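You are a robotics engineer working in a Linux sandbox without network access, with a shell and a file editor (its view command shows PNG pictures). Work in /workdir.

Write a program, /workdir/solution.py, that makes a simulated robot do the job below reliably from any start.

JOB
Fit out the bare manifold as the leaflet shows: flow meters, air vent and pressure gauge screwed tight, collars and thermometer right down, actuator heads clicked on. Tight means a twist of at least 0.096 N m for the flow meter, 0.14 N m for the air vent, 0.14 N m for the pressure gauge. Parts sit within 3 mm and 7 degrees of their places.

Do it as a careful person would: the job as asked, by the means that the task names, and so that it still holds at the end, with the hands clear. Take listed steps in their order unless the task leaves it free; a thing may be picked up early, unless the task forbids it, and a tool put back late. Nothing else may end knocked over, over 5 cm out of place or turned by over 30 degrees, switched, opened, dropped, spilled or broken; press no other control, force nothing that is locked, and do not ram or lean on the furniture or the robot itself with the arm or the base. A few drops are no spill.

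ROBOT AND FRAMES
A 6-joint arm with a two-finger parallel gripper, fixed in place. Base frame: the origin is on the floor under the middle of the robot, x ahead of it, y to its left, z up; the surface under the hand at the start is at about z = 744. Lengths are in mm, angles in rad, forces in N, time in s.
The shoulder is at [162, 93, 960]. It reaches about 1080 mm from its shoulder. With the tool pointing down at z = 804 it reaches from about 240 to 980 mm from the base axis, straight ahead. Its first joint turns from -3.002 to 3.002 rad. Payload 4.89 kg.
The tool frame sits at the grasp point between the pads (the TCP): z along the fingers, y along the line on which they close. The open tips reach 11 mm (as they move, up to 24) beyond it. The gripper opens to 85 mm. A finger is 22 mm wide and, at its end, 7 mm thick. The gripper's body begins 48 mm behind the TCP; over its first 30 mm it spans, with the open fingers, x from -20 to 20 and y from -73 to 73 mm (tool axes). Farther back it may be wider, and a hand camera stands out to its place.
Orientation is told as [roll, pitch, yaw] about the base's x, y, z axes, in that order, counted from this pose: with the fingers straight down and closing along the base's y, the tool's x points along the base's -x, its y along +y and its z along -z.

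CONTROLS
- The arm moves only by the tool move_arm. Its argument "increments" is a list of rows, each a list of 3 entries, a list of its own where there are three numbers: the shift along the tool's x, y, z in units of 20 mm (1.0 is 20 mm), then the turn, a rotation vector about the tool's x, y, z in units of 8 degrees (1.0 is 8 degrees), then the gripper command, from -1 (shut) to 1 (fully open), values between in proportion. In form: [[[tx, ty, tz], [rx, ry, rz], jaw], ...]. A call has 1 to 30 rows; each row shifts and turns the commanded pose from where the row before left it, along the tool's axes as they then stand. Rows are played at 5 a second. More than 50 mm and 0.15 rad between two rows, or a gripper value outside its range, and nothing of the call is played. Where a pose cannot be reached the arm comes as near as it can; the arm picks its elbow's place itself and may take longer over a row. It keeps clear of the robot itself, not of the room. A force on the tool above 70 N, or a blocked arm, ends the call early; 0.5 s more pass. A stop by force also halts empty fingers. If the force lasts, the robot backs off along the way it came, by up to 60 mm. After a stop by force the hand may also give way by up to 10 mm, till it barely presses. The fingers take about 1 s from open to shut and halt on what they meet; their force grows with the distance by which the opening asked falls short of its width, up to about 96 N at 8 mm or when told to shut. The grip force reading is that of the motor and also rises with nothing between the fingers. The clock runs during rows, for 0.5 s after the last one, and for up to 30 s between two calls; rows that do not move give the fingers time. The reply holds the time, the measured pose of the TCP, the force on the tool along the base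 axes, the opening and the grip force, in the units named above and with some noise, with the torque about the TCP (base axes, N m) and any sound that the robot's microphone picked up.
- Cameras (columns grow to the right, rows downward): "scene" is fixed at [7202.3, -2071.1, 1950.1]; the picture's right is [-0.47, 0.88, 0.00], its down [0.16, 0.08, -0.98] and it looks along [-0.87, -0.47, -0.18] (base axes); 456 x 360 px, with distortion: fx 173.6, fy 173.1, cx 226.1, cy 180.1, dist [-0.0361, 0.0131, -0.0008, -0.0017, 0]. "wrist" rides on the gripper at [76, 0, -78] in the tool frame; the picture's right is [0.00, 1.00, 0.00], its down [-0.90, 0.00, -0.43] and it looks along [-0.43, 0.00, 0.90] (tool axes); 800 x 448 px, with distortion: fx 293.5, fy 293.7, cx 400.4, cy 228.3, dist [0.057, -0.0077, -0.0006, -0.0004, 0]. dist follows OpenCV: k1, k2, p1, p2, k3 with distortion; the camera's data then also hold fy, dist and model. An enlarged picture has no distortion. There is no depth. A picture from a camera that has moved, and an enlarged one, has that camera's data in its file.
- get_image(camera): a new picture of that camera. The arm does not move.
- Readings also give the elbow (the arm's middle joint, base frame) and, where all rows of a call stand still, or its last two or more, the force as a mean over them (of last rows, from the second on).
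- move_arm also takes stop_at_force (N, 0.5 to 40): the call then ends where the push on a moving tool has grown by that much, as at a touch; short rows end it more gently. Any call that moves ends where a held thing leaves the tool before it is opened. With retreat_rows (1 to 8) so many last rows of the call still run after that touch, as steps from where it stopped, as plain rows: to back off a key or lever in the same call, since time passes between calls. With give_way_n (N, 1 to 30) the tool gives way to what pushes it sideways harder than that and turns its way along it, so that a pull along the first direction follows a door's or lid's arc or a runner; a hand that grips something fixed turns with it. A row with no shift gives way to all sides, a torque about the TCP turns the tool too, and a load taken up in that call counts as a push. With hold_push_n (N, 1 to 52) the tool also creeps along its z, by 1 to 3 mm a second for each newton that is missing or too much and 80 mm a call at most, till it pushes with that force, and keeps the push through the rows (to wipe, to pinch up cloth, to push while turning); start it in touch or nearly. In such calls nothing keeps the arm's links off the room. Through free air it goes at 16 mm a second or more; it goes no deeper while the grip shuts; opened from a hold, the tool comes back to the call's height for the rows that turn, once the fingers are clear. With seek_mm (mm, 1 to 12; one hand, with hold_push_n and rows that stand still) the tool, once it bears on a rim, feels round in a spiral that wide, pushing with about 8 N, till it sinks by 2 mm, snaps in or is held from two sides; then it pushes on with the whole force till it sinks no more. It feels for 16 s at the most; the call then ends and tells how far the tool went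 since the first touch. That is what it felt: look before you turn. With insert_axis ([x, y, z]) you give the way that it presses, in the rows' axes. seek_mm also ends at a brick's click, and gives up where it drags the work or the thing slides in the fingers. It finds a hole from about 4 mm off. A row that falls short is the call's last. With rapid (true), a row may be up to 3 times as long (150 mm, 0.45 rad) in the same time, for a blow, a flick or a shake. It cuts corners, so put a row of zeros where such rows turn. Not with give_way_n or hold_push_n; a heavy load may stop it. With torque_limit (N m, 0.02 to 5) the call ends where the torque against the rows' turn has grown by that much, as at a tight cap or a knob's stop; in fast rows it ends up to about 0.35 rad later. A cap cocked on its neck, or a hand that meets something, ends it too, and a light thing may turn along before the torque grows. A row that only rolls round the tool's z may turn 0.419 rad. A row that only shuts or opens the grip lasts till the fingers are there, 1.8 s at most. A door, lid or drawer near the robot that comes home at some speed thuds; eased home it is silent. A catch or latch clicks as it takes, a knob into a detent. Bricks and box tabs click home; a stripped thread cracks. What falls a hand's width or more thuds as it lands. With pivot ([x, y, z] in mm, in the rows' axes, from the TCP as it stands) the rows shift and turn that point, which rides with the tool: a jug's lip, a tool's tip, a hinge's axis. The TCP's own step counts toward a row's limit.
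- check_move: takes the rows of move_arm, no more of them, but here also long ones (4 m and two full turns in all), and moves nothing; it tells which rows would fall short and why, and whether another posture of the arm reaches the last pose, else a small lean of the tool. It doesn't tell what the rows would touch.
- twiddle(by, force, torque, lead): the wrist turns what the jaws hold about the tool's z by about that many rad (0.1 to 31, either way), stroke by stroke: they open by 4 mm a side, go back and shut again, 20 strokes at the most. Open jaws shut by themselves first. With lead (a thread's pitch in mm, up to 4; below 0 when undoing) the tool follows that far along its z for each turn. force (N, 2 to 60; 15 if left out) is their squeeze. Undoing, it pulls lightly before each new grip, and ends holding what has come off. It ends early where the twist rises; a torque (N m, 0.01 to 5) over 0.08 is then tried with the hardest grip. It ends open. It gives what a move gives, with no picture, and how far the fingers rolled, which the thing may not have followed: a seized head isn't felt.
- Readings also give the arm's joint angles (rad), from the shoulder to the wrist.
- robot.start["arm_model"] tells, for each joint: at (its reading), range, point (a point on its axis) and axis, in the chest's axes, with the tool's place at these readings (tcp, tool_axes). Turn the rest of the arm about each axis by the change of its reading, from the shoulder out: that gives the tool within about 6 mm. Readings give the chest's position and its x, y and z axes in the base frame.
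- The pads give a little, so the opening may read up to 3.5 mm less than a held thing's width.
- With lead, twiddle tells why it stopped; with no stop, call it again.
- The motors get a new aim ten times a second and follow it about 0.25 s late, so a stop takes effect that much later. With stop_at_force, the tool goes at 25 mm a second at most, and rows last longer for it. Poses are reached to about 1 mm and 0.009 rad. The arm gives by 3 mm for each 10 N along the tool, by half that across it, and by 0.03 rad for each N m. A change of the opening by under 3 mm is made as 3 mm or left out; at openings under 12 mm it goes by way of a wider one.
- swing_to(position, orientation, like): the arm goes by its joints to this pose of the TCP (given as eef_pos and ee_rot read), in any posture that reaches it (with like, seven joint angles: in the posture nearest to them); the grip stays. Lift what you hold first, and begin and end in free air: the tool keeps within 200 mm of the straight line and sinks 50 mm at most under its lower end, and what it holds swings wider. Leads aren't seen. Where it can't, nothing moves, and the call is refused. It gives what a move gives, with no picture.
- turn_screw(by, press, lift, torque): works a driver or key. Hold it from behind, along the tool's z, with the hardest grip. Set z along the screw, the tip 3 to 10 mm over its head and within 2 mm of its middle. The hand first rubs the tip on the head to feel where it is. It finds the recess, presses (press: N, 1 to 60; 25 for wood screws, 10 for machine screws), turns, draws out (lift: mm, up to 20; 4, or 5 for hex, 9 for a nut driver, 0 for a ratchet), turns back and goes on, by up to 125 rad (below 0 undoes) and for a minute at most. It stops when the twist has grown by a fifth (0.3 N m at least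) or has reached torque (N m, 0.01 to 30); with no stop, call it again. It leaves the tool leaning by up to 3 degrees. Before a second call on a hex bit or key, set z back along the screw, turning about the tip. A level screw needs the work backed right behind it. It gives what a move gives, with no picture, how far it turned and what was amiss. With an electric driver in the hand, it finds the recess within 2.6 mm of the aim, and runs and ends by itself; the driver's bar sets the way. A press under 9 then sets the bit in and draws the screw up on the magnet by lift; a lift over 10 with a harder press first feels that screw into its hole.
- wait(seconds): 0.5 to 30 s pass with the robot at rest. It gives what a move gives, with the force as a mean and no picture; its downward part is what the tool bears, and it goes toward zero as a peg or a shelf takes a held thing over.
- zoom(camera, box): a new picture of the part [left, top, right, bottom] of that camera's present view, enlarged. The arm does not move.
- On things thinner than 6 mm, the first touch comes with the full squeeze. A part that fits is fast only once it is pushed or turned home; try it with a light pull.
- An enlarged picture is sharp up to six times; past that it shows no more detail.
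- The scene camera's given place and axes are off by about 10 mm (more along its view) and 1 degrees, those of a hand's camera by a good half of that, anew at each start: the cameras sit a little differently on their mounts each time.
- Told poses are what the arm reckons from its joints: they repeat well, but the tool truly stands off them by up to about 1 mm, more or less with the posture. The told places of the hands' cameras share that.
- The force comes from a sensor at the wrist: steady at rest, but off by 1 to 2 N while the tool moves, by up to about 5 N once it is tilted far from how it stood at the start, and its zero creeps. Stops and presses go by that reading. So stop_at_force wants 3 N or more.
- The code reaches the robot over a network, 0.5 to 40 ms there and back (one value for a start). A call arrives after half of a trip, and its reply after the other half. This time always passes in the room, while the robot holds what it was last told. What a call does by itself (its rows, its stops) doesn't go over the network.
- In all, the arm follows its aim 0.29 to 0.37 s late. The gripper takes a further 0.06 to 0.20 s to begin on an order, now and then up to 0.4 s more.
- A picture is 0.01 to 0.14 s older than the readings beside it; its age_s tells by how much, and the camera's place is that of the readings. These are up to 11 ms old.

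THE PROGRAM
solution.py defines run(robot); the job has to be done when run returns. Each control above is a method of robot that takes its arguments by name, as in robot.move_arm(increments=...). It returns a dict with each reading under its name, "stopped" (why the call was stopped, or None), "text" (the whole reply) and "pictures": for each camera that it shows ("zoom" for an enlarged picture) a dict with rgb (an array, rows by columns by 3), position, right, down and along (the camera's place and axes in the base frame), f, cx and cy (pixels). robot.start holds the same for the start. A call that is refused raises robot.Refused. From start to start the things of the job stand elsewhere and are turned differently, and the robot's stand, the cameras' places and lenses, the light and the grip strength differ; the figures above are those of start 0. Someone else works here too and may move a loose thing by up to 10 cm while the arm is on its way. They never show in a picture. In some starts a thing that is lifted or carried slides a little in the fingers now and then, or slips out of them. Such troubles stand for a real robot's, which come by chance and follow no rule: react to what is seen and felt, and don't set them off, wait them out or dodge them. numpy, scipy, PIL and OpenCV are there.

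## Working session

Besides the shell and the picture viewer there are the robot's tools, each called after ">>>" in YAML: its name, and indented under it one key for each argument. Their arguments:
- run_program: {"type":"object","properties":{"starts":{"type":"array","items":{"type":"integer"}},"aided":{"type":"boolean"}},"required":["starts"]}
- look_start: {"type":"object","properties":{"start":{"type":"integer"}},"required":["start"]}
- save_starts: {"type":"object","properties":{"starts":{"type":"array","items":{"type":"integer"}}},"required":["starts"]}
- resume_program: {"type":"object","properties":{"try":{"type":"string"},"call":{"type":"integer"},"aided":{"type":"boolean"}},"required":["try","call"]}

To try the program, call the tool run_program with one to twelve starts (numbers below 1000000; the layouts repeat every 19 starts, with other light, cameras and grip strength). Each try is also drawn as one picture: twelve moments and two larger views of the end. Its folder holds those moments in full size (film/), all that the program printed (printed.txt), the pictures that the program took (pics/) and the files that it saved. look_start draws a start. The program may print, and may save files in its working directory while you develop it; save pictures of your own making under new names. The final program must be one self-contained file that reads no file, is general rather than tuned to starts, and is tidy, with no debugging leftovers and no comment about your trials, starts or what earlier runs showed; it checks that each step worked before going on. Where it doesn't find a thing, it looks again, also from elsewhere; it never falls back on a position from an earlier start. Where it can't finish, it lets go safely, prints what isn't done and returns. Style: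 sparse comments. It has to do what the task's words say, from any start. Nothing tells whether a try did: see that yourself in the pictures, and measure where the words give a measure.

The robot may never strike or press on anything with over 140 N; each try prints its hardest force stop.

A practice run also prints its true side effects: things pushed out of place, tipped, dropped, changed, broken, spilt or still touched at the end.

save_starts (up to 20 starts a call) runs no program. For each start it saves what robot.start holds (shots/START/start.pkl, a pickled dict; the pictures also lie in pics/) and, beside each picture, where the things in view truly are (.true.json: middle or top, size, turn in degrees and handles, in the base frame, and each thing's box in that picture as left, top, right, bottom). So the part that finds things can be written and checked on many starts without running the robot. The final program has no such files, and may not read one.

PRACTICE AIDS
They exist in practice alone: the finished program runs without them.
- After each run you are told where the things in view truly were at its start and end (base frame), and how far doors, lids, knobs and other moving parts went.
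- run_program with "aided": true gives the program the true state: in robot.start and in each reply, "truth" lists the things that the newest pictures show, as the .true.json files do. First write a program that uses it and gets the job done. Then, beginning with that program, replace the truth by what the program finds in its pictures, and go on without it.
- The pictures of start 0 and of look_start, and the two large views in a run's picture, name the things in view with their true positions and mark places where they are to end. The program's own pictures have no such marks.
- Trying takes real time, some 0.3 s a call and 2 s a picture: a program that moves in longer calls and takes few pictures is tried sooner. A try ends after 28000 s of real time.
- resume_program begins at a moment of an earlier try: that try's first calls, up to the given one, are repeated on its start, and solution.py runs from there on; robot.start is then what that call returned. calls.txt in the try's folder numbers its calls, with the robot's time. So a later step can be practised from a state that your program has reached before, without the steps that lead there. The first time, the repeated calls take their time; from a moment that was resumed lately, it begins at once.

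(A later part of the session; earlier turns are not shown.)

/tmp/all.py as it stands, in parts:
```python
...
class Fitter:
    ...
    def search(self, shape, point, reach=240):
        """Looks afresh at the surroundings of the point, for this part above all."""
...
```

```bash
cd /workdir && cat src/e_hand.py src/a_head.py
```

```text
# ---------------------------------------------------------------- the robot

SHOULDER = np.array([60., 0., 960.])
UPPER_ARM, FOREARM, SIDE_STEP, WRIST_LINK, HAND_LENGTH = 425., 392., 134., 100., 242.
ARM_RADIUS = 62.
GIVE = np.array([.15, .15, .3])  # mm per N along the tool's axes
OPEN = 85.
# The palm, the camera, its stalk and the housing opposite, by their corners in tool axes.
HAND_BOXES = [((-13, -14, -60), (13, 14, -48)), ((65, -14, -120), (101, 14, -84)),
              ((40, -6, -128), (65, 6, -104)), ((-58, -18, -126), (-32, 18, -85))]


class Setback(Exception):
    """A step did not work out and may be tried again."""


class Impasse(Exception):
    """The job cannot go on."""


@dataclass(eq=False)
class Pose:
    place: np.ndarray
    axes: np.ndarray

    def shifted(self, shift):
        return Pose(self.place + shift, self.axes)

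    def backed(self, by):
        return self.shifted(-by * self.axes[:, 2])

    def turned(self, by, about):
        return Pose(about + turn(by) @ (self.place - about), turn(by) @ self.axes)

    def carries(self, held):
        """A body given in tool axes, in the base frame."""
        return held.moved(self.place, self.axes)

    def holds(self, body):
        """A body given in the base frame, in tool axes."""
        return body.moved(-self.place).moved(0, self.axes.T)

    def bringing(self, held, target):
        """The pose nearest to this one at which the held body coincides with the target."""
        now = self.axes @ held.axis
        axes = turn(unit(np.cross(now, target.axis + 1e-7)) * angle(now, target.axis)) @ self.axes
        return Pose(target.foot - axes @ held.foot, axes)

    def resembles(self, other):
        return length(self.place - other.place) < 25 and length(rotvec(self.axes.T @ other.axes)) < 12 * DEG

    @property
    def tilt(self):
        return angle(self.axes[:, 2], -UP)

    @cached_property
    def wrist(self):
        """The wrist's middle, the arm's sideways direction, and the fifth joint's axis."""
        middle = self.place - HAND_LENGTH * self.axes[:, 2]
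        out = (middle - SHOULDER)[:2]
        side = heading(bearing(out) + np.arccos(min(1, SIDE_STEP / length(out))))
        return middle, side, unit(np.cross(self.axes[:, 2], side))

    @property
    def roll(self):
        """The last joint's angle."""
        return np.arctan2(self.wrist[2] @ self.axes[:, 1], -self.wrist[2] @ self.axes[:, 0])

    @property
    def in_reach(self):
        middle, side, link = self.wrist
        return (215 < length(middle - WRIST_LINK * link - SIDE_STEP * side - SHOULDER) < UPPER_ARM + FOREARM - 6
                and abs(self.roll) < 2.95 and abs(side @ self.axes[:, 2]) < .9)

    def raised_to(self, height):
        """At least this high, and drawn in toward the base if the arm's reach calls for it."""
        pose = self.shifted(UP * max(height - self.place[2], 0))
        nearer = (pose.shifted(by * heading(bearing(SHOULDER - pose.place))) for by in (0, 30, 60, 100))
        return next((p for p in nearer if p.in_reach), pose)

    def toward(self, other, share):
        """A pose on the way to the other; the last joint goes the way that its limits allow."""
        z, goal = self.axes[:, 2], other.axes[:, 2]
        pose = Pose(self.place + share * (other.place - self.place),
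                    turn(unit(np.cross(z, goal)) * angle(z, goal) * share) @ self.axes)
        return pose.turned(pose.axes[:, 2] * (self.roll + share * (other.roll - self.roll) - pose.roll), pose.place)

    def way_to(self, other, stride, swing=.13):
        count = int(max(length(other.place - self.place) / stride,
                        length(rotvec(self.axes.T @ other.axes)) / swing)) + 1
        while True:
            way = [self.toward(other, (k + 1) / count) for k in range(count)]
            if count > 99 or all(length(rotvec(a.axes.T @ b.axes)) <= swing for a, b in zip([self] + way, way)):
                return way
            count += 1 + count // 8


def tip_reach(gap):
    """How far the fingertips stand beyond the TCP at this opening."""
    return np.sqrt(57.15 ** 2 - (gap / 2 - 6) ** 2) - 33


def finger_boxes(gap):
    """Opposite corners, in tool axes, of boxes that hold the fingers and their links."""
    y, tip = gap / 2, tip_reach(gap)
    finger = np.array([[(-11, y, tip - 14), (11, y + 9, tip)],
                       [(-11, y, tip - 38), (11, y + 16, tip - 14)],
                       [(-14, y + 1, tip - 52), (14, y + 31, tip - 38)],
                       [(-20, min(y, 12), -90), (20, max(y + 31, 64), tip - 52)]])
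    return np.r_[finger, finger * [1, -1, 1]]


def box_points(a, b, spacing):
    lines = [np.linspace(p, q, int(abs(q - p) / spacing) + 2) for p, q in zip(a, b)]
    points = np.array(list(product(*lines)))
    return points[((points == a) | (points == b)).any(1)]


@lru_cache(maxsize=None)
def hand_points(gap):
    """Points on the hand in tool axes, and the room that each wants."""
    y, tip, knee = gap / 2, tip_reach(gap), min(63 + gap / 6, 73)
    # Sections of a finger: distance from its tip, inner and outer y, and the half widths at these.
    sections = np.array([(0, y, y + 7, 9, 9), (3, y, y + 7, 11, 11), (7, y, y + 13, 11, 8), (38, y, y + 22, 13, 9),
                         (48, y, y + 33, 14, 14), (63, y, min(y + 37, 76), 19, 14), (tip + 80, 12, knee, 21, 13),
                         (tip + 104, 12, 45, 15, 13)])
    points = []
    for back in (0, 3, 7, 14, 22, 30, 38, 48, 56, 66, 78, tip + 68, tip + 80, tip + 92):
        inner, outer, wide, narrow = (np.interp(back, sections[:, 0], column) for column in sections.T[1:])
        points += [(u * (wide + v * (narrow - wide)), side * (inner + v * (outer - inner)), tip - back)
                   for u, v, side in product(np.linspace(-1, 1, 4), np.linspace(0, 1, 2 + int(back / 25)), (-1, 1))
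                   if abs(u) == 1 or v in (0, 1)]
    for box in HAND_BOXES:
        points += list(box_points(*box, 13))
    points += [39 * heading(a * DEG) - back * UP for a in range(0, 360, 24) for back in range(104, 215, 18)]
    return np.array(points), np.minimum(1.2 + (tip - np.array(points)[:, 2]) / 60, 4)


def arm_points(pose):
    """Points along the middle of the wrist and the forearm."""
    middle, side, link = pose.wrist
    knee = middle - WRIST_LINK * link
    end = knee - SIDE_STEP * side
    span = length(end - SHOULDER)
    ahead = (end - SHOULDER) / span
    along = (UPPER_ARM ** 2 - FOREARM ** 2 + span ** 2) / (2 * span)
    elbow = SHOULDER + along * ahead + np.sqrt(max(UPPER_ARM ** 2 - along ** 2, 0)) * np.cross(ahead, side)
    return np.vstack([np.linspace(middle - 18 * pose.axes[:, 2], knee - 18 * link, 4),
                      np.linspace(knee, end - 15 * side, 5), np.linspace(end, elbow, 9)])


class Arm:
    """Moves the tool. Rows build on the commanded pose, so that pose is tracked as `aim`."""

    def __init__(self, robot):
        self.robot, self.reading = robot, robot.start
        self.opening, self.force_zero, self.clicked = OPEN, np.zeros(3), False
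        self.anchor()

    @property
    def pose(self):
        axes = Rotation.from_euler('xyz', self.reading['ee_rot']).as_matrix() @ pointing(0)
        return Pose(np.array(self.reading['eef_pos'], float), axes)

    @property
    def gap(self):
        return self.reading['finger_gap']

    @property
    def force(self):
        return self.reading['contact_force'] - self.force_zero

    @property
    def twist(self):
        return self.reading['torque'][2]

    def anchor(self):
        self.aim, self.checks = self.pose, 0

    def tare(self):
        self.force_zero = np.array(self.reading['contact_force'], float)

    def rest(self):
        self.reading = self.robot.wait(seconds=.5)

    def play(self, poses, **options):
        """One row for each pose; returns why the arm stopped early, if it did."""
        for k in range(0, len(poses), 30):
            rows = []
            for pose in poses[k:k + 30]:
                rows.append([((pose.place - self.aim.place) @ self.aim.axes / 20).tolist(),
                             (rotvec(self.aim.axes.T @ pose.axes) / (8 * DEG)).round(9).tolist(),
                             2 * self.opening / OPEN - 1])
                self.aim = pose
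            self.reading = self.robot.move_arm(increments=rows, **options)
            self.clicked |= bool(re.search('heard:.*(snap|click)', self.reading['text']))
            if self.reading['stopped'] or 'hold_push_n' in options:
                self.anchor()
                return self.reading['stopped']
        return None

    def move(self, *stops, stride=40., roughly=False):
        """Through free air; raises unless the last stop is reached."""
        for _ in range(2):
            way = [self.aim]
            for stop in stops:
                way += way[-1].way_to(stop, stride) + [stop]
            stopped = self.play(way[1:])
            if stopped:
                raise Setback(stopped)
            off, twist = self.pose.place - self.aim.place, rotvec(self.pose.axes @ self.aim.axes.T)
            if length(off) < 1.6 and length(twist) < .02:
                self.checks = min(self.checks + 1, 6)
                self.aim = self.aim.shifted(off / self.checks).turned(twist / self.checks, self.aim.place)
                return
            self.anchor()
            if length(off) > 20:
                break
            if roughly:
                return
            stops = stops[-1:]
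        raise Setback('the arm fell short of its pose')

    def feel(self, goal, force, stride=4.):
        """Slowly to the goal; tells whether something was touched on the way."""
        return bool(self.play(self.aim.way_to(goal, stride) + [goal], stop_at_force=force))

    def bear_down(self, force):
        """One step toward pressing straight down with this force and with none to the sides."""
        step = self.aim.axes @ (GIVE * ((self.force - force * UP) @ self.aim.axes))
        goal = self.aim.shifted(step)
        self.play(self.aim.way_to(goal, 2.5) + [goal])

    def roll(self, by, pace, lead=0., **options):
        start = self.aim
        angles = np.linspace(0, by, int(abs(by) / pace) + 2)[1:]
        return self.play([start.turned(a * start.axes[:, 2], start.place).backed(-lead * a / (2 * np.pi))
                          for a in angles], **options)

    def grip(self, opening):
        self.opening = float(np.clip(opening, 0, OPEN))
        self.play([self.aim])

    def can_follow(self, *stops):
        """Asks the robot, which knows its own body, whether it gets through these poses."""
        way = [self.aim]
        for stop in stops:
            way += way[-1].way_to(stop, 250, .7)
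        rows = [[((b.place - a.place) @ a.axes / 20).tolist(), (rotvec(a.axes.T @ b.axes) / (8 * DEG)).tolist(),
                 2 * self.opening / OPEN - 1] for a, b in zip(way, way[1:])]
        return len(rows) <= 30 and not self.robot.check_move(increments=rows).get('would fall short')


"""Fits out the heating manifold: flow meters, collars, vent, gauge, thermometer, heads.

Lengths are in mm. Every part is a body of revolution, placed by its foot and its axis.
"""
import re
from collections import namedtuple
from dataclasses import dataclass, replace
from functools import cached_property, lru_cache, partial
from heapq import heappop, heappush
from itertools import combinations, compress, groupby, islice, permutations, product

import cv2
import numpy as np
from scipy.optimize import least_squares
from scipy.sparse import coo_matrix
from scipy.sparse.csgraph import connected_components
from scipy.spatial import ConvexHull
from scipy.spatial.transform import Rotation

UP = np.array([0., 0., 1.])
DEG = np.pi / 180
ROUGH_TABLE_HEIGHT = 744.


# ---------------------------------------------------------------- geometry

def length(v):
    return np.linalg.norm(v, axis=-1)


def unit(v):
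    return v / (length(v)[..., None] + 1e-12)


def turn(rotvec):
    return Rotation.from_rotvec(rotvec).as_matrix()


def rotvec(matrix):
    return Rotation.from_matrix(matrix).as_rotvec()


def angle(a, b):
    return np.arccos(np.clip(unit(a) @ unit(b), -1, 1))


def bearing(v):
    return np.arctan2(v[1], v[0])


def heading(yaw, lean=np.pi / 2):
    return np.array([np.cos(yaw) * np.sin(lean), np.sin(yaw) * np.sin(lean), np.cos(lean)])


def frame(z, toward):
    """Axes with the given z and with x on the side of `toward`."""
    x = toward + [1e-6, 2e-6, 3e-6]
    x = unit(x - z * (x @ z))
    return np.array([x, np.cross(z, x), z]).T


def pointing(yaw, tilt=0.):
    """Tool axes with the fingers down, then swung by `tilt` toward `yaw`."""
    return turn(yaw * UP) @ turn([0, -tilt, 0]) @ np.diag([-1., 1., -1.])


def lattice(middle, reach, step):
    """A level square of points."""
    line = np.arange(-reach, reach + 1e-6, step, dtype=np.float32)
    x, y = np.meshgrid(line, line)
    return np.dstack([x, y, 0 * x]) + np.float32(middle)


def ring(radius):
    return np.uint8(abs(length(lattice([0, 0, 0], int(radius) + 1, 1)) - radius) < .5)


def blur(image, sigma):
    return cv2.GaussianBlur(image, (0, 0), sigma)


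def peaks(score, spacing, count, least=0.):
    """Indices of the highest local maxima."""
    top = (score >= cv2.dilate(score, np.ones((2 * spacing + 1,) * 2, np.uint8))) & (score > least)
    order = np.argsort(-score[top])[:count]
    return tuple(np.argwhere(top)[order].T)


def corners(solid):
    """Of a box that lies just inside the solid's own."""
    middle, axes, half, _ = solid
    return middle + np.array(list(product((-1, 1), repeat=3))) * (half - 2) @ axes.T


def distance(points, solids):
    """Signed distance to the nearest solid; each is (middle, axes, half size, is a cylinder)."""
    middle, axes, half, is_round = (np.array(column, np.float32) for column in zip(*solids))
    x, y, z = np.moveaxis(axes.transpose(0, 2, 1) @ (np.float32(points).T - middle[:, :, None]), 1, 0)
    is_round = is_round[:, None]
    out = np.array([np.sqrt(x * x + is_round * y * y), abs(y) * (1 - is_round), abs(z)]) - half.T[:, :, None]
    return (np.sqrt((np.maximum(out, 0) ** 2).sum(0)) + np.minimum(out.max(0), 0)).min(0)
```

```bash
cd /workdir && python - <<'E'
import glob,re
for d in sorted(glob.glob('runs/02[89]_*')+glob.glob('runs/030_*')):
    L=open(d+'/log.txt').read().split('\n')
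    out=[];snaps=[];part=None;lastT=None;sn=0
    for l in L:
        m=re.search(r'Tz (\S+)',l)
        if m: lastT=float(m.group(1))
        if '> fit_part' in l or '> withdraw' in l:
            if part and 'head' in part: snaps.append(sn)
            part=l; sn=0
        if 'snap' in l or 'click' in l: sn+=1
        if 'crack' in l: out.append('CRACK')
        if '< screw_in' in l: out.append('%.2f'%lastT+('' if 'True' in l else '!'))
    print(d[5:],out,snaps)
E
```

```text
028_start57 ['0.53', '0.43', '0.45', '0.68', '0.36'] [1, 1, 1]
028_start79 ['0.61', '0.20', '0.20', '0.50', '0.81'] [1, 1, 1]
028_start80 ['0.19', '0.51', '0.47', '0.48', '0.75'] [1, 1, 1]
028_start81 ['0.30', '0.32', '0.30', '0.58', '1.17'] [1, 1, 1]
028_start82 ['0.19', '0.63', '0.52', '0.37', '0.89'] [1, 1, 1]
028_start83 ['0.20', '0.43', '0.19', '1.04', '1.42'] [1, 1, 1]
028_start84 ['0.23', '0.28', '0.36', '0.68', '1.32'] [1, 1, 1]
028_start85 ['0.21', '0.21', '0.26', '0.45', '0.95'] [1, 1, 1]
028_start86 ['0.18', '0.25', '0.26', '0.44', '0.70'] [1, 1, 1]
028_start87 ['0.40', '0.18', '0.60', '0.81', '1.53'] [1, 1, 1]
028_start88 ['0.64', '0.19', '0.34', '1.38', '1.39'] [1, 1, 1]
028_start89 ['0.32', '0.19', '0.20', '0.87', '0.66'] [1, 1, 1]
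029_start100 ['0.79', '0.36', '0.84', '0.80', '1.41'] [1, 1, 1]
029_start101 ['0.19', '1.08', '0.25', '1.15', '1.97'] [1, 1, 1]
029_start90 ['0.27', '0.48', '0.49', '0.26', '1.45'] [1, 1, 1]
029_start91 ['1.27', '1.06', '0.56', '0.25', '1.14'] [1, 1, 1]
029_start92 ['0.27', '0.62', '0.17', '0.99', '0.50'] [1, 1, 1]
029_start93 ['0.24', '0.20', '0.30', '0.48', '0.46'] [1, 1, 1]
029_start94 ['0.50', '0.20', '0.34', '0.87', '0.82'] [1, 1, 1]
029_start95 ['0.53', '0.20', '0.71', '0.85', '1.43'] [1, 1, 1]
029_start96 ['0.44', '0.79', '0.36', '0.37', '1.63'] [1, 1, 1]
029_start97 ['0.21', '0.72', '0.22', '0.82', '1.05'] [1, 1, 1]
029_start98 ['0.19', '0.48', '0.19', '0.26', '1.98'] [1, 1, 1]
029_start99 ['0.16', '0.16', '0.32', '0.95', '0.96'] [1, 1, 1]
030_start102 ['0.45', '0.21', '0.50', '0.59', '0.99'] [1, 1, 1]
030_start103 ['0.30', '0.21', '0.24', '0.51', '0.75'] [1, 1, 1]
030_start104 ['0.21', '0.17', '0.17', '0.33', '0.71'] [1, 1, 1]
030_start105 ['0.96', '0.18', '0.39', '0.26', '0.97'] [1, 1, 1]
030_start106 ['0.19', '0.16', '0.14', '0.35', '1.02'] [1, 1, 1]
030_start107 ['0.19', '0.22', '0.18', '0.42', '0.68'] [1, 1, 1]
030_start108 ['0.31', '0.17', '0.24', '0.44', '0.70'] [1, 1, 1]
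030_start109 ['0.19', '0.22', '0.18', '0.26', '0.72'] [1, 1, 1]
030_start110 ['0.42', '0.17', '0.20', '0.25', '0.66'] [1, 1, 1]
030_start111 ['0.17', '0.76', '0.17', '1.03', '1.63'] [1, 1, 1]
030_start112 ['0.34', '0.26', '0.26', '0.34', '0.96'] [1, 1, 1]
030_start113 ['0.95', '0.47', '0.22', '0.51', '1.68'] [1, 1, 1]
```

```bash
cd /workdir && cat src/b_camera.py src/c_shapes.py
```

```text
# ---------------------------------------------------------------- camera

class Camera:
    """What the pictures tell about the wrist camera: its mounting error and colour cast."""

    def __init__(self):
        self.twist, self.shift = np.eye(3), np.zeros(3)
        self.cast = np.zeros(3, np.float32)

    def balance(self, views):
        """Takes the gripper's own body for neutral grey."""
        hand = views[0].blind > 0
        tones = np.float32([v.tone[hand] for v in views]) / View.TONE_UNIT
        tints = tones - tones.mean(2, keepdims=True)
        change = length(tints.std(0))
        self.cast = np.median(tints.mean(0)[change <= np.median(change)], 0)

    def calibrate(self, views):
        """Finds the mounting under which the views agree; returns the points that they share."""
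        first = np.cumsum([0] + [len(v.features[0]) for v in views])
        owner = np.repeat(np.arange(len(views)), np.diff(first))
        sights = np.vstack([v.features[0] for v in views])
        axes = np.array([v.told_axes for v in views])[owner]
        places = np.array([v.told_place for v in views])[owner]
        pairs = np.vstack([views[i].matches(views[j]) + first[[i, j]]
                           for i, j in combinations(range(len(views)), 2)])
        spread = np.array([.02, .02, .02, 10, 10, 15])
        pixel = 1 / views[0].focal[0]

        def rays(u, k):
            local = sights[k] @ turn(u[:3] * spread[:3]).T
            return places[k] + axes[k] @ (u[3:] * spread[3:]), np.einsum('nij,nj->ni', axes[k], local)

        def skew(u, pairs):
            (o1, d1), (o2, d2) = rays(u, pairs[:, 0]), rays(u, pairs[:, 1])
            n1, n2 = np.cross(o2 - o1, d1), np.cross(o2 - o1, d2)
            return (n1 * d2).sum(1) / (np.hypot(length(n1), length(n2)) + 1e-9) / pixel

        def meet(u):
            o, d = rays(u, used)
            across = np.eye(3) - d[:, :, None] * d[:, None, :]
            lhs = (gather @ across.reshape(-1, 9)).reshape(-1, 3, 3) + 1e-9 * np.eye(3)
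            rhs = gather @ np.einsum('nij,nj->ni', across, o)
            points = np.linalg.solve(lhs, rhs[:, :, None])[:, :, 0]
            return points, np.einsum('nij,nj->ni', across, unit(points[track] - o)) / pixel, lhs

        u = np.zeros(6)
        pairs = pairs[abs(skew(u, pairs)) < 25]
        for scale in (3, .7):
            u = least_squares(lambda u: np.r_[skew(u, pairs), u], u, loss='cauchy', f_scale=scale).x
        pairs = pairs[abs(skew(u, pairs)) < 1.2]
        links = coo_matrix((np.ones(len(pairs)), tuple(pairs.T)), shape=(len(sights),) * 2)
        label = connected_components(links, directed=False)[1]
        used = np.unique(pairs)
        track = np.unique(label[used], return_inverse=True)[1]
        gather = coo_matrix((np.ones(len(used)), (track, np.arange(len(used))))).tocsr()
        u = least_squares(lambda u: np.r_[meet(u)[1].ravel(), .3 * u], u, loss='cauchy', f_scale=.4).x
        self.twist, self.shift = turn(u[:3] * spread[:3]), u[3:] * spread[3:]
        points, miss, firmness = meet(u)
        return points[(gather @ (length(miss) > 1.) == 0) & (np.linalg.eigvalsh(firmness)[:, 0] > .008)]


class View:
    """One picture of the wrist camera; it is blind where the boxes given as `screens` stand."""
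    TONE_UNIT = 10000.

    def __init__(self, picture, camera, screens):
        self.rgb = np.ascontiguousarray(picture['rgb'], np.uint8)
        self.camera, self.screens = camera, screens
        self.told_place = np.array(picture['position'], float)
        self.told_axes = turn(rotvec(np.array([picture['right'], picture['down'], picture['along']]).T))
        self.focal = np.float32([picture['f'], picture.get('fy', picture['f'])])
        self.middle = np.float32([picture['cx'], picture['cy']]) - np.float32(.5)
        self.distortion = np.float32(picture.get('dist', np.zeros(5)))

    @property
    def place(self):
        return self.told_place + self.told_axes @ self.camera.shift

    def project(self, points):
        axes = self.told_axes @ self.camera.twist
        q = np.float32(axes.T) @ (np.float32(points).reshape(-1, 3) - np.float32(self.place)).T
        x, y = np.clip(q[:2] / np.maximum(q[2], 1), -2.2, 2.2)
        if self.distortion.any():
            k1, k2, p1, p2 = self.distortion[:4]
            r2 = np.minimum(x * x + y * y, 3.5)
            gain = 1 + r2 * (k1 + r2 * k2) + 2 * (p1 * y + p2 * x)
            x, y = x * gain + p2 * r2, y * gain + p1 * r2
        pixels = np.stack([x * self.focal[0] + self.middle[0], y * self.focal[1] + self.middle[1]], -1)
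        return pixels.reshape(np.shape(points)[:-1] + (2,))

    def tones(self, pixels):
        """White-balanced log colours."""
        tone = cv2.remap(self.tone, pixels, None, cv2.INTER_LINEAR, borderMode=cv2.BORDER_REPLICATE)
        return np.float32(tone) / np.float32(self.TONE_UNIT) - self.camera.cast

    def shows(self, pixels):
        return cv2.remap(self.blind, pixels, None, cv2.INTER_NEAREST, borderValue=1) == 0

    @cached_property
    def tone(self):
        return np.uint16(np.log(blur(np.float32(self.rgb), .7) + 12) * self.TONE_UNIT)

    @cached_property
    def blind(self):
        mask = np.zeros(self.rgb.shape[:2], np.uint8)
        for outline in self.project(self.screens):
            cv2.fillConvexPoly(mask, cv2.convexHull(np.int32(outline)), 1)
        return cv2.dilate(mask, np.ones((9, 9), np.uint8))

    @cached_property
    def grain(self):
        """Edge direction as a doubled-angle vector that is near 1000 long on any clear edge."""
        tone = blur(np.float32(self.tone) / self.TONE_UNIT, max(.6, self.focal[0] / 700))
        gx, gy = cv2.Sobel(tone, -1, 1, 0, scale=1 / 8), cv2.Sobel(tone, -1, 0, 1, scale=1 / 8)
        xx, xy, yy = (cv2.transform(g, np.ones((1, 3))) for g in (gx * gx, gx * gy, gy * gy))
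        power = xx + yy + max(6 * np.percentile((xx + yy)[::4, ::4], 40), 1e-4)
        return np.int16(1000 * np.dstack([(xx - yy) / power, 2 * xy / power]))

    @cached_property
    def features(self):
        grey = cv2.createCLAHE(2., (8, 4)).apply(cv2.cvtColor(self.rgb, cv2.COLOR_RGB2GRAY))
        clear = 1 - cv2.dilate(self.blind, np.ones((41, 41), np.uint8))
        sift = cv2.SIFT_create(1500, contrastThreshold=.02, enable_precise_upscale=True)
        spots, marks = sift.detectAndCompute(grey, clear)
        flat = (np.array([s.pt for s in spots]) - self.middle) / self.focal
        flat = cv2.undistortPointsIter(flat[:, None], np.eye(3), self.distortion, None, None,
                                       (cv2.TERM_CRITERIA_COUNT, 20, 0))[:, 0]
        return unit(np.c_[flat, np.ones(len(flat))]), np.sqrt(marks / marks.sum(1, keepdims=True))

    def matches(self, other):
        alike = self.features[1] @ other.features[1].T
        own, best = np.arange(len(alike)), alike.argmax(1)
        mutual, top = alike.argmax(0)[best] == own, alike[own, best]
        alike[own, best] = 0
        return np.c_[own, best][mutual & (1 - top < .7 * (1 - alike.max(1)))]


# ---------------------------------------------------------------- shapes

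# Log colour of each surface: red less blue, red less green, lightness; then their spreads.
COLOURS = dict(brass=(.72, .19, -.5, .25, .13, .4), white=(0, 0, 0, .15, .09, .42),
               grey=(0, 0, -.6, .15, .09, .38), black=(0, 0, -1.3, .18, .1, .42),
               clear=(.03, .02, -.1, .16, .13, .4), red=(1.2, 1., -.8, .55, .4, .6),
               blue=(-.8, -.35, -.9, .4, .3, .5))


# What a shape shows from one side: weighted edges, weighted coloured patches, points just beside it.
Aspect = namedtuple('Aspect', 'points directions weights patches colours rarity beside')


class Shape:
    """A profile of (radius, height[, colour from here on]), turned about its axis."""

    def __init__(self, *profile):
        self.corners = np.array([p[:2] for p in profile], float)
        names = []
        for p in profile[:-1]:
            names.append(p[2] if len(p) > 2 else names[-1])
        self.names, self.colours = np.array(names), np.float32([COLOURS[n] for n in names])
        self.starts, self.sides = self.corners[:-1], np.diff(self.corners, axis=0)
        self.normals = unit(self.sides[:, ::-1] * [1, -1])
        self.offsets = (self.normals * self.starts).sum(1)
        self.radius, self.height = self.corners.max(0)
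        self.aspects = {}

    def lowest(self, lean):
        """Height of the lowest point over the foot when the axis leans by this much."""
        return (self.corners @ [-np.sin(lean), np.cos(lean)]).min()

    def hit(self, eye, points):
        """Where the rays through the points first meet the shape (1 at the point), and on which side."""
        d, (nr, nz) = points - eye, self.normals.T
        k, m = self.offsets - nz * eye[2], d[:, 2:] * nz
        a = nr ** 2 * (d[:, :2] ** 2).sum(1, keepdims=True) - m ** 2 + 1e-12
        b = nr ** 2 * (d[:, :2] @ eye[:2])[:, None] + k * m
        root = np.sqrt(np.maximum(b * b - a * (nr ** 2 * (eye[:2] @ eye[:2]) - k ** 2), 0))
        t = np.array([-b - root, -b + root]) / a
        r = np.hypot(eye[0] + t * d[:, :1], eye[1] + t * d[:, 1:2]) - self.starts[:, 0]
        z = eye[2] + t * d[:, 2:] - self.starts[:, 1]
        along = (r * self.sides[:, 0] + z * self.sides[:, 1]) / length(self.sides) ** 2
        t = np.where((abs(r * nr + z * nz) < .01) & (along >= 0) & (along <= 1), t, 9).min(0)
        return t.min(1), t.argmin(1)

    def lines(self, eye, step):
        """Points and directions of all rims and side outlines for an eye in the x-z plane."""
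        points, directions = [], []
        for (r, z), side, (nr, nz), offset in zip(self.starts, self.sides, self.normals, self.offsets):
            for a in np.linspace(0, 2 * np.pi, int(2 * np.pi * r / step), endpoint=False):
                points.append([r * np.cos(a), r * np.sin(a), z])
                directions.append([-np.sin(a), np.cos(a), 0])
            if abs(offset - nz * eye[2]) < abs(nr * eye[0]):
                c, count = (offset - nz * eye[2]) / (nr * eye[0]), round(length(side) / step)
                for s, i in product((-np.sqrt(1 - c * c), np.sqrt(1 - c * c)), range(count)):
                    ri, zi = (r, z) + side * (i + .5) / count
                    points.append([ri * c, ri * s, zi])
                    directions.append([side[0] * c, side[0] * s, side[1]])
        return np.array(points), unit(np.array(directions))

    def aspect(self, slant, distance):
        key = round(slant / (3 * DEG)), round(5 * np.log(max(distance, 50)))
        if key not in self.aspects:
            out, middle = heading(0, key[0] * 3 * DEG), UP * self.height / 2
            eye = middle + np.exp(key[1] / 5) * out
            points, directions = self.lines(eye, 2.5)
            across = np.cross(directions, unit(points - eye))
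            (t1, s1), (t2, s2) = (self.hit(eye, points + k * unit(across)) for k in (-.3, .3))
            depth = length(points - eye)
            sharp = (abs(t1 - t2) * depth > 5) | (self.names[s1] != self.names[s2])
            fold = 1 - (self.normals[s1] * self.normals[s2]).sum(1)
            weights = np.where(sharp, 1, .4 * np.minimum(fold, 1)) * length(across)
            seen = ((1 - self.hit(eye, points)[0]) * depth < .3) & (weights > .15)
            beside = (points + 3.5 * unit(across) * np.sign(t2 - t1)[:, None])[seen & sharp][::2]
            size = np.hypot(self.radius, self.height / 2)
            screen = middle + lattice([0, 0, 0], size, size / 9.5).reshape(-1, 3) @ frame(out, UP).T
            t, side = self.hit(eye, screen)
            patches, side = (eye + t[:, None] * (screen - eye))[t < 9], side[t < 9]
            rarity = (self.names[side] == self.names[side, None]).mean(0) ** -.5
            self.aspects[key] = Aspect(points[seen], directions[seen], weights[seen], patches,
                                       self.colours[side], rarity, beside[self.hit(eye, beside)[0] == 9])
        return self.aspects[key]

    @cached_property
    def skin(self):
        points = []
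        for start, side in zip(self.starts, self.sides):
            for r, z in np.linspace(start, start + side, int(length(side) / 6) + 1, endpoint=False):
                points += [r * heading(a) + z * UP
                           for a in np.linspace(0, 2 * np.pi, int(1.2 * r) + 1, endpoint=False)]
        return np.array(points)


@dataclass(eq=False)
class Body:
    shape: Shape
    foot: np.ndarray
    axis: np.ndarray
    scale: float
    score: float = 0.

    def at(self, height):
        return self.foot + self.axis * height * self.scale

    @property
    def middle(self):
        return self.at(self.shape.height / 2)

    @property
    def top(self):
        return self.at(self.shape.height)

    @property
    def waist(self):
        return self.at(np.mean(KINDS[self.shape].grip))

    @property
    def width(self):
        return 2 * self.shape.radius * self.scale

    @cached_property
    def skin(self):
        return self.foot + self.scale * self.shape.skin @ frame(self.axis, UP).T

    @cached_property
    def solids(self):
        axes = frame(self.axis, UP)
        return [(self.at(z + dz / 2), axes, self.scale * np.array([r + max(dr, 0), r, dz / 2]), True)
                for (r, z), (dr, dz) in zip(self.shape.starts, self.shape.sides) if dz > 2]

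    def moved(self, shift, rotation=np.eye(3), about=0., grow=1.):
        return replace(self, foot=about + grow * rotation @ (self.foot - about) + shift,
                       axis=rotation @ self.axis, scale=grow * self.scale)

    def seen_from(self, view):
        out = view.place - self.middle
        aspect = self.shape.aspect(angle(out, self.axis), length(out) / self.scale)
        axes = frame(self.axis, out).T
        points, patches, beside = (self.foot + self.scale * p @ axes
                                   for p in (aspect.points, aspect.patches, aspect.beside))
        return aspect._replace(points=points, patches=patches, beside=beside, directions=aspect.directions @ axes)


METER = Shape((0, 0, 'brass'), (7, 0), (7, 10.4), (12.6, 10.4), (12.6, 21.4), (10, 21.4, 'black'),
              (10, 33.3), (7.6, 33.3, 'clear'), (7.6, 67.5), (5.3, 70.6), (0, 70.6))
COLLAR = Shape((10.9, 1.2, 'red'), (11.8, 0), (14.7, 0), (14.7, 13.3), (11.6, 13.3), (10.9, 12.5), (10.9, 1.2))
VENT = Shape((0, 0, 'brass'), (6, 0), (6, 9.9), (9.2, 9.9), (9.2, 18), (15.4, 21.8), (15.4, 51.8),
             (16.5, 51.8), (16.5, 58), (4, 59.8, 'black'), (4, 68.6), (0, 68.6))
GAUGE = Shape((0, 0, 'brass'), (5, 0), (5, 9.9), (7, 9.9), (7, 20.3, 'black'), (20.1, 20.3), (20.1, 38.6),
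              (18.1, 40.2, 'white'), (0, 40.2))
THERMOMETER = Shape((0, 0, 'grey'), (2, 0), (3.45, 3.4), (3.45, 23.5), (16, 23.5), (16.8, 24.3),
                    (16.8, 35.4), (15.6, 36.4), (15.2, 36.4, 'white'), (0, 36.4))
HEAD = Shape((0, 12, 'black'), (15, 12), (15, 0, 'white'), (18.4, 0), (18.4, 1.2, 'grey'),
             (18.4, 8, 'white'), (19.7, 10.2), (19.7, 44.5), (17.1, 49.2), (7.9, 49.2, 'blue'),
             (7.9, 52.3), (7.1, 53), (0, 53))


def socket(outer, bore, height):
    return Shape((outer, -height, 'brass'), (outer, 0), (bore, 0), (bore, -height, 'black'), (0, -height))


METER_PORT, VENT_PORT = socket(12.2, 8, 11), socket(10.1, 6.5, 11.8)
GAUGE_PORT, POCKET = socket(8.7, 5.1, 11.6), socket(7.7, 3.9, 23.5)
VALVE = Shape((13.9, -9, 'brass'), (13.9, -1.2), (12.7, 0), (0, 0))

# The mouths on the manifold: x runs along the flow bar to its closed end, z up from the table.
MOUTHS = [(METER_PORT, -53, 0, 109.4), (METER_PORT, 0, 0, 109.4), (METER_PORT, 53, 0, 109.4),
          (VENT_PORT, 115.7, 0, 109.6), (GAUGE_PORT, 119.3, -96.3, 80.8), (POCKET, -110.4, 0, 123.2),
          (VALVE, -53, -96.3, 84.5), (VALVE, 0, -96.3, 84.5), (VALVE, 53, -96.3, 84.5)]
BARS = [(0, 83.5), (-96.3, 57.5)]


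@dataclass(eq=False)
class Kind:
    name: str
    mouths: tuple        # where on the manifold it belongs
    mark: tuple          # height and radius of a piece whose colour stands out from wood and brass
    rests: tuple         # leans, in degrees, at which it may be found
    lays: tuple          # leans at which it can be put down, the best first
    grip: tuple          # lower and upper end of the band that the pads take
    tips: tuple          # heights for the fingertips in a grip from straight above
    sunk: float          # how far below the mouth its foot ends
    entry: float         # how far below the mouth its foot is once it has found its way in
    stored: float = 0.   # height of its foot when it stands in a block
    twist: float = 0.    # N m that count as tight


KINDS = {
    METER: Kind('flow meter', (0, 1, 2), mark=(46, 8), rests=(0, 35, 72, 92, 110, 145), lays=(92, 60),
                grip=(10.4, 30), tips=(23.4, 13), sunk=9.2, entry=2.4, stored=19, twist=.096),
    COLLAR: Kind('collar', (0, 1, 2), mark=(9, 14), rests=(0, 45, 90), lays=(0, 50, 90),
                 grip=(0, 13.3), tips=(3, 5), sunk=-12.3, entry=-19),
    VENT: Kind('air vent', (3,), mark=(64.5, 4.5), rests=(0, 35, 68, 88, 108, 145), lays=(88, 60),
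               grip=(24, 51.8), tips=(36,), sunk=9.9, entry=2.4, stored=19, twist=.14),
    GAUGE: Kind('pressure gauge', (4,), mark=(30, 18), rests=(0, 52, 90, 135, 180), lays=(52, 90, 180),
                grip=(20.3, 38.6), tips=(20,), sunk=9.4, entry=2.4, stored=19, twist=.14),
    THERMOMETER: Kind('thermometer', (5,), mark=(29, 13), rests=(0, 35, 60, 92, 135, 180), lays=(60, 85, 95, 180),
                      grip=(24.3, 35.4), tips=(21, 26, 29.5), sunk=22.3, entry=6, stored=5.5),
    HEAD: Kind('actuator head', (7, 8, 6), mark=(26, 20), rests=(0, 55, 90, 125, 170), lays=(0, 90, 170),
               grip=(10.2, 44.5), tips=(20,), sunk=9, entry=-2.5)}
LEAD = 1.5                   # of the threads
HEAD_SHOULDER = (9.7, 49.2)  # radius and height at which the fingertips press a head on
```

```bash
cd /workdir && cat src/d_fit.py src/f_scene.py
```

```text
# ---------------------------------------------------------------- matching shapes to pictures

def agreement(bodies, views, shifts=np.zeros((1, 3))):
    """How well edges, colours and a wood-coloured background bear the bodies out, for each shift."""
    sums, counts = np.zeros((2, 3, len(shifts)))
    for view, body in product(views, bodies):
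        slide = view.project(np.r_[[body.middle], body.middle + shifts])
        slide = (slide[1:] - slide[0])[:, None]
        aspect = body.seen_from(view)
        on_edge, on_patch, beside = (view.project(p) + slide for p in (aspect.points, aspect.patches, aspect.beside))
        weights = aspect.weights * view.shows(on_edge), aspect.rarity * view.shows(on_patch), view.shows(beside)

        x, y = unit(view.project(aspect.points + aspect.directions) + slide[0] - on_edge[0]).T
        grain = cv2.remap(view.grain, on_edge, None, cv2.INTER_LINEAR)
        edges = (grain[..., 0] * (y * y - x * x) - grain[..., 1] * 2 * x * y) / 1000

        r, g, b = cv2.split(view.tones(on_patch))
        misfit = np.dstack([r - b, r - g, (r + g + b) / 3]) - aspect.colours[:, :3]
        misfit[..., 2] -= np.average(misfit[..., 2], 1, weights[1] + 1e-9)[:, None]
        colours = 1 / (1 + (length(misfit / aspect.colours[:, 3:]) / 2) ** 4)

        r, g, b = cv2.split(view.tones(beside))
        background = np.clip((r - b) / .22, .3, 1)

        sums += [(w * value).sum(1) for w, value in zip(weights, (edges, colours, background))]
        counts += [w.sum(1) for w in weights]
    return sums / (counts + 5)


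def fit(bodies, views, windows, freedom, axes=np.eye(3)):
    """Moves the bodies as one onto the edges that lie within the shrinking windows.

    `freedom` is how far they may go: shifts along the axes, turns about them, and growth.
    """
    freedom, total = np.array(freedom) + 1e-6, np.zeros(7)
    for window in windows:
        about = np.mean([b.middle for b in bodies], 0)
        rows, misses, trust = [np.zeros((0, 7))], [[]], [[]]
        for view, body in product(views, bodies):
            points, directions, weights = body.seen_from(view)[:3]
            normals = unit(np.cross(directions, points - view.place))
            step = length(body.middle - view.place) / view.focal[0] / 2
            reach = int(window / step) + 3
            line = step * np.arange(-reach, reach + 1)
            comb = points[:, None] + line[:, None] * normals[:, None]
            pixels = [view.project(comb + k * directions[:, None]) for k in (0, -.8, .8)]
            value = np.exp(sum(view.tones(p) for p in pixels) / 3)
            change = length(value[:, 2:] - value[:, :-2])
            slope = change / value.mean((1, 2))[:, None] * np.exp(-.5 * (line[1:-1] / window) ** 2)
            crest = (change[:, 1:-1] >= change[:, :-2]) & (change[:, 1:-1] > change[:, 2:])
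            i, k = np.arange(len(points)), (slope[:, 1:-1] * crest).argmax(1) + 1
            a, b, c = change[i, k - 1], change[i, k], change[i, k + 1]
            misses.append(line[k + 1] + step * np.clip((c - a) / (4 * b - 2 * a - 2 * c + 1e-6), -.5, .5))
            trust.append(weights * crest[i, k - 1] * view.shows(pixels[0])[i, k + 1]
                         * slope[i, k] ** 2 / (slope[i, k] ** 2 + .08 ** 2) / (.15 + step ** 2))
            rows.append(np.c_[normals @ axes, np.cross(points - about, normals) @ axes,
                              ((points - about) * normals).sum(1)])
        rows, misses, trust = np.vstack(rows), np.concatenate(misses), np.concatenate(trust)
        move = np.zeros(7)
        for slack in (1, .5, .3, .25, .25):
            weighted = rows.T * trust / (1 + ((misses - rows @ move) / (slack * window + .1)) ** 2) / 8
            move = np.linalg.solve(weighted @ rows + np.diag(freedom ** -2), weighted @ misses - total / freedom ** 2)
        total += move
        bodies = [b.moved(axes @ move[:3], turn(axes @ move[3:6]), about, 1 + move[6]) for b in bodies]
    return bodies


def find_manifold(views, middle, reach, tables):
    """The best fitting set of mouths, from pairs of dark holes in light rims, and its score."""
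    step, rise = 1.5, MOUTHS[0][3]
    grid = lattice([middle[0], middle[1], rise], reach, step)
    rim = ring(10.3 / step)
    best, table = np.zeros((2,) + grid.shape[:2], np.float32)
    for height in tables:
        holes = 0
        for view in views:
            pixels = view.project(grid + np.float32(height * UP))
            red, green, blue = cv2.split(view.tones(pixels))
            brass = np.clip(cv2.filter2D(green - blue, -1, rim / rim.sum()) / .4, 0, 1) ** 2
            holes = holes + np.clip(cv2.erode(red, rim) - blur(red, 1.5), 0, .6) * brass * view.shows(pixels)
        table[holes > best] = height
        best = np.maximum(best, holes)
    spots = peaks(blur(best, 1), 8, 14)
    found, top = None, 0
    for (a, b), (i, j) in product(permutations(grid[spots] + table[spots][:, None] * UP, 2),
                                  ((0, 2), (0, 3), (1, 3), (0, 1))):
        scale = length(b - a) / (MOUTHS[j][1] - MOUTHS[i][1])
        if .85 < scale < 1.22 and abs(a[2] - b[2]) < 10:
            axes = turn(bearing(b - a) * UP)
            origin = (a + b) / 2 - scale * axes @ np.add(MOUTHS[i][1:], MOUTHS[j][1:]) / 2
            mouths = [Body(shape, origin + scale * axes @ place, UP, scale) for shape, *place in MOUTHS]
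            score = np.prod(agreement(mouths, views)[:2])
            if score > .6 * top:
                mouths = fit(mouths, views, (3, 2), (5, 5, 5, 0, 0, .05, .03))
                score = np.prod(agreement(mouths, views)[:2])
                score *= np.any([v.shows(v.project([[m.foot for m in mouths]])) for v in views], 0).mean()
            if score > top:
                found, top = mouths, score
    return found, top


def best_views(views, point, count):
    shown = {v: v.shows(v.project(lattice(point, 12, 12))).mean() for v in views}
    return sorted((v for v in views if shown[v] > .3), key=lambda v: angle(v.place - point, UP) - 3 * shown[v])[:count]


def standing_out(views, grid, radius, shape):
    """How much a spot of this radius, in the colour of the part's mark, stands out at each grid point."""
    total, count = 0, .15
    for view in views:
        pixels = view.project(grid)
        weight = view.shows(pixels) * unit(np.float32(view.place) - grid)[..., 2] ** 3
        r, g, b = cv2.split(view.tones(pixels))
        warm = .6 if shape in (VENT, METER) else .3
        odd = np.clip((r - g - .45) / .3 if shape is COLLAR else 1.2 * (1 - (r - b) / warm), 0, 1)
        total, count = total + weight * odd, count + weight
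    odd = np.float32(total / count)
    around = cv2.filter2D(odd, -1, ring(1.6 * radius + 2) / ring(1.6 * radius + 2).sum())
    return blur(odd, .45 * radius) ** 2 * np.maximum(blur(odd, .45 * radius) - around, 0) * (1 - around)


def settle(body, views, windows, judges=None):
    """The body fitted to the views and scored by the judges among them."""
    body = fit([body], views, windows, (6, 6, 6, .2, .2, .2, 0))[0]
    if body.shape is COLLAR and body.axis[2] < -.3:
        body = replace(body, foot=body.top, axis=-body.axis)
    if angle(body.axis, UP) < (5 if body.shape is COLLAR else 2.5) * DEG:
        body = replace(body, foot=body.middle - UP * length(body.middle - body.foot), axis=UP)
        body = fit([body], views, windows[-1:], (6, 6, 6, 0, 0, 0, 0))[0]
    return replace(body, score=np.prod(agreement([body], judges or views)))


def guesses_at(shape, scale, mark, lean, views):
    """The two best ways for a part to lie at this lean with its mark near the point."""
    shifts, tried = lattice([0, 0, 0], 10, 2).reshape(-1, 3), []
    for yaw in np.linspace(0, 2 * np.pi, 1 + int(15 * np.sin(lean)), endpoint=False):
        axis = heading(yaw, lean)
        body = Body(shape, mark - axis * scale * KINDS[shape].mark[0], axis, scale)
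        score = np.prod(agreement([body], views, shifts), 0)
        tried.append(replace(body.moved(shifts[score.argmax()]), score=score.max()))
    return sorted(tried, key=lambda b: -b.score)[:2]


def mark_height(shape, lean):
    return KINDS[shape].mark[0] * np.cos(lean) - shape.lowest(lean)


def rest_guesses(body, views, scene):
    ground = scene.ground(body.at(KINDS[body.shape].mark[0])[None])[0]
    return [guess for lean in np.array(KINDS[body.shape].rests) * DEG for guess in
            guesses_at(body.shape, body.scale, ground + UP * body.scale * mark_height(body.shape, lean), lean, views)]


def find_parts(shape, views, scene, middle, reach, fallen):
    """Likely places of this part about `middle`: in its block and, if `fallen`, anywhere else."""
    kind, step, scale = KINDS[shape], 3, scene.scale
    table = lattice([*middle[:2], scene.table], reach, step)
    rests = [(0, table + UP * kind.stored * scale)] if kind.stored else []
    rests += [(lean * DEG, scene.ground(table)) for lean in kind.rests if fallen]
    guesses = []
    for lean, ground in rests:
        marks = np.float32(ground + UP * scale * mark_height(shape, lean))
        marks = marks[peaks(standing_out(views, marks, kind.mark[1] / step, shape), 4, 80, .003)]
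        for mark in marks[distance(marks, scene.fixtures) > 3][:14 if lean else 40]:
            guesses += guesses_at(shape, scale, mark, lean, best_views(views, mark, 3))
    return [settle(b, best_views(views, b.middle, 5), (4, 3, 2, 1.5))
            for b in sorted(guesses, key=lambda b: -b.score)[:30]]


def find_in_hand(body, view, axes):
    """The held body, which can only have slid and turned in the plane of the pads."""
    def scored(b):
        return replace(b, score=np.prod(agreement([b], [view])[:2]))
    across = unit(np.cross(axes[:, 1], body.middle - view.place))
    shifts, guesses = np.arange(-15, 15.1, .6)[:, None] * across, []
    for swing, depth in product(np.arange(-42, 43, 3.5) * DEG, (-8, -4, 0, 4, 8)):
        guess = body.moved(depth * np.cross(across, axes[:, 1]), turn(swing * axes[:, 1]), body.waist)
        guesses.append(scored(guess.moved(shifts[np.prod(agreement([guess], [view], shifts)[:2], 0).argmax()])))
    fits = [fit([guess], [view], (2.5, 1.5, 1, .7), (3, .7, 3, 0, .15, 0, 0), axes)[0]
            for guess in [body] + sorted(guesses, key=lambda b: -b.score)[:10]]
    return max(map(scored, [body] + fits),
               key=lambda b: b.score * (1 - .04 * min(length(b.foot - body.foot) + length(b.top - body.top), 8)))


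# ---------------------------------------------------------------- what is on the table

class Scene:
    def __init__(self, mouths):
        self.mouths, self.scale = mouths, mouths[0].scale
        self.axes = turn(bearing(mouths[3].foot - mouths[0].foot) * UP)
        self.origin = mouths[1].foot - self.scale * MOUTHS[1][3] * UP
        self.table = self.origin[2]
        self.board = self.box((-172, -148, -20), (172, 54, 18))
        self.pipework = [mouth.solids[0] for mouth in mouths]
        for y, z in BARS:
            self.pipework.append(self.box((-167, y - 15, z - 15), (141, y + 15, z + 15)))
            self.pipework += [self.box((x - 7, y - 18, 18), (x + 7, y + 18, z + 18)) for x in (-83, 83)]
            self.pipework += [self.box((x - 10, y - 10, z - 37), (x + 10, y + 10, z)) for x in (-53, 0, 53)]
        self.fixtures = [self.board] + self.pipework
        self.stand, self.blocks, self.loose, self.fitted = [], {}, [], []

    def at(self, *place):
        return self.origin + self.scale * self.axes @ place

    def box(self, low, high):
        return self.at(*np.add(low, high) / 2), self.axes, self.scale * np.subtract(high, low) / 2, False

    def find_stand(self, points):
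        """The leaflet: a sheet full of print that leans back by about 30 degrees on a prop."""
        height = points[:, 2] - self.table
        points = points[(height > 8) & (height < 320) & (length(points - self.origin) < 550)
                        & (distance(points, self.fixtures) > 15)]
        if len(points) < 20:
            return
        trios = points[np.random.default_rng(0).integers(len(points), size=(3, 3000))]
        normals = unit(np.cross(trios[1] - trios[0], trios[2] - trios[0]))
        within = abs(normals @ points.T - (normals * trios[0]).sum(1)[:, None]) < 3
        within &= (abs(abs(normals[:, 2]) - .5) < .08)[:, None]
        best = within.sum(1).argmax()
        axes = frame(normals[best] * np.sign(normals[best, 2]), UP)
        away = axes[:, 1] * np.sign(trios[0, best] @ axes[:, 1])
        sheet = np.array(sorted(points[within[best]], key=away.dot)).reshape(-1, 3)
        sheet = max(np.split(sheet, 1 + np.flatnonzero(np.diff(sheet @ away) > 50)), key=len)
        if len(sheet) < 15:
            return
        base = sheet[0] + 200 * away - axes[:, 0] * (sheet[0, 2] - self.table) / axes[2, 0]
        level = frame(UP, axes[:, 0])
        self.stand = [(base + 160 * axes[:, 0], axes, np.array([165, 240, 4]), False),
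                      (base + 175 * level[:, 0], level, np.array([30, 240, 280]), False)]

    def seat(self, shape, mouth):
        return Body(shape, self.mouths[mouth].at(-KINDS[shape].sunk), UP, self.scale)

    def solids(self, skip=None):
        parts = [solid for b in self.loose + self.fitted if b is not skip for solid in b.solids]
        return self.fixtures + self.stand + list(self.blocks.values()) + parts

    def screens(self):
        """Corners of boxes that hide what lies on the board."""
        return [corners(solid) for solid in self.pipework + [s for b in self.fitted for s in b.solids]]

    def screens_before(self, point, eye):
        """Corners of boxes round the fitted parts that are nearer to the eye than the point is."""
        return [corners(solid) for b in self.fitted for solid in b.solids
                if 0 < (solid[0] - eye) @ unit(point - eye) < length(point - eye) - 25]

    def over_board(self, body):
        return distance([np.r_[body.middle[:2], self.table]], [self.board])[0] < 25

    def hidden(self, body, eye):
        """The share of the body that the pipework hides from the eye."""
        rays = body.skin[::9] + np.arange(20, 170, 8)[:, None, None] * unit(eye - body.middle)
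        return (distance(rays.reshape(-1, 3), self.pipework) < 0).reshape(len(rays), -1).any(0).mean()

    def ground(self, grid):
        """The points let down onto the table, the board or a block."""
        grid = np.array(grid)
        grid[..., 2] = self.table
        for middle, axes, half, _ in [self.board, *self.blocks.values()]:
            grid[(abs((grid - middle) @ axes) < half)[..., :2].all(-1), 2] = middle[2] + half[2]
        return grid

    def lacking(self, shape):
        return len(KINDS[shape].mouths) - sum(b.shape is shape for b in self.loose + self.fitted)

    def admit(self, guesses):
        """Takes the best guesses that leave each other room."""
        for body in sorted(guesses, key=lambda b: -b.score):
            others = self.fixtures + [s for b in self.loose + self.fitted for s in b.solids]
            core = (body.skin + body.middle) / 2
            if body.score > .2 and self.lacking(body.shape) and distance(core, others).min() > 2:
                self.loose.append(body)
        self.place_blocks()

    def place_blocks(self):
        """The blocks lie under the parts that stand in them, and clear of those that lie beside them."""
        stored = {shape: [b.foot for b in self.loose if b.shape is shape and b.axis[2] > .98
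                          and abs(b.foot[2] - self.table - KINDS[shape].stored * self.scale) < 4]
                  for shape in (METER, GAUGE, VENT)}
        if len(stored[METER]) == 3:
            a, b = max(combinations(stored[METER], 2), key=lambda pair: length(pair[0] - pair[1]))
            self.blocks.setdefault(METER, self.block((a + b) / 2, b))
        if stored[GAUGE] and stored[VENT]:
            self.blocks.setdefault(GAUGE, self.block(stored[GAUGE][0], stored[VENT][0]))
        for block, body in product(self.blocks.values(), self.loose):
            middle, across = block[0], block[1][:, 1]
            if body.score > .4 and body.axis[2] < .9 and body.skin[:, 2].min() < self.table + 4:
                middle += across * np.sign((body.middle - middle) @ across) * min(distance(body.skin, [block]).min(), 0)

    def block(self, middle, toward):
        return (np.r_[middle[:2], self.table], frame(UP, toward - middle),
                self.scale * np.array([101, 21.5, 29]), False)
```

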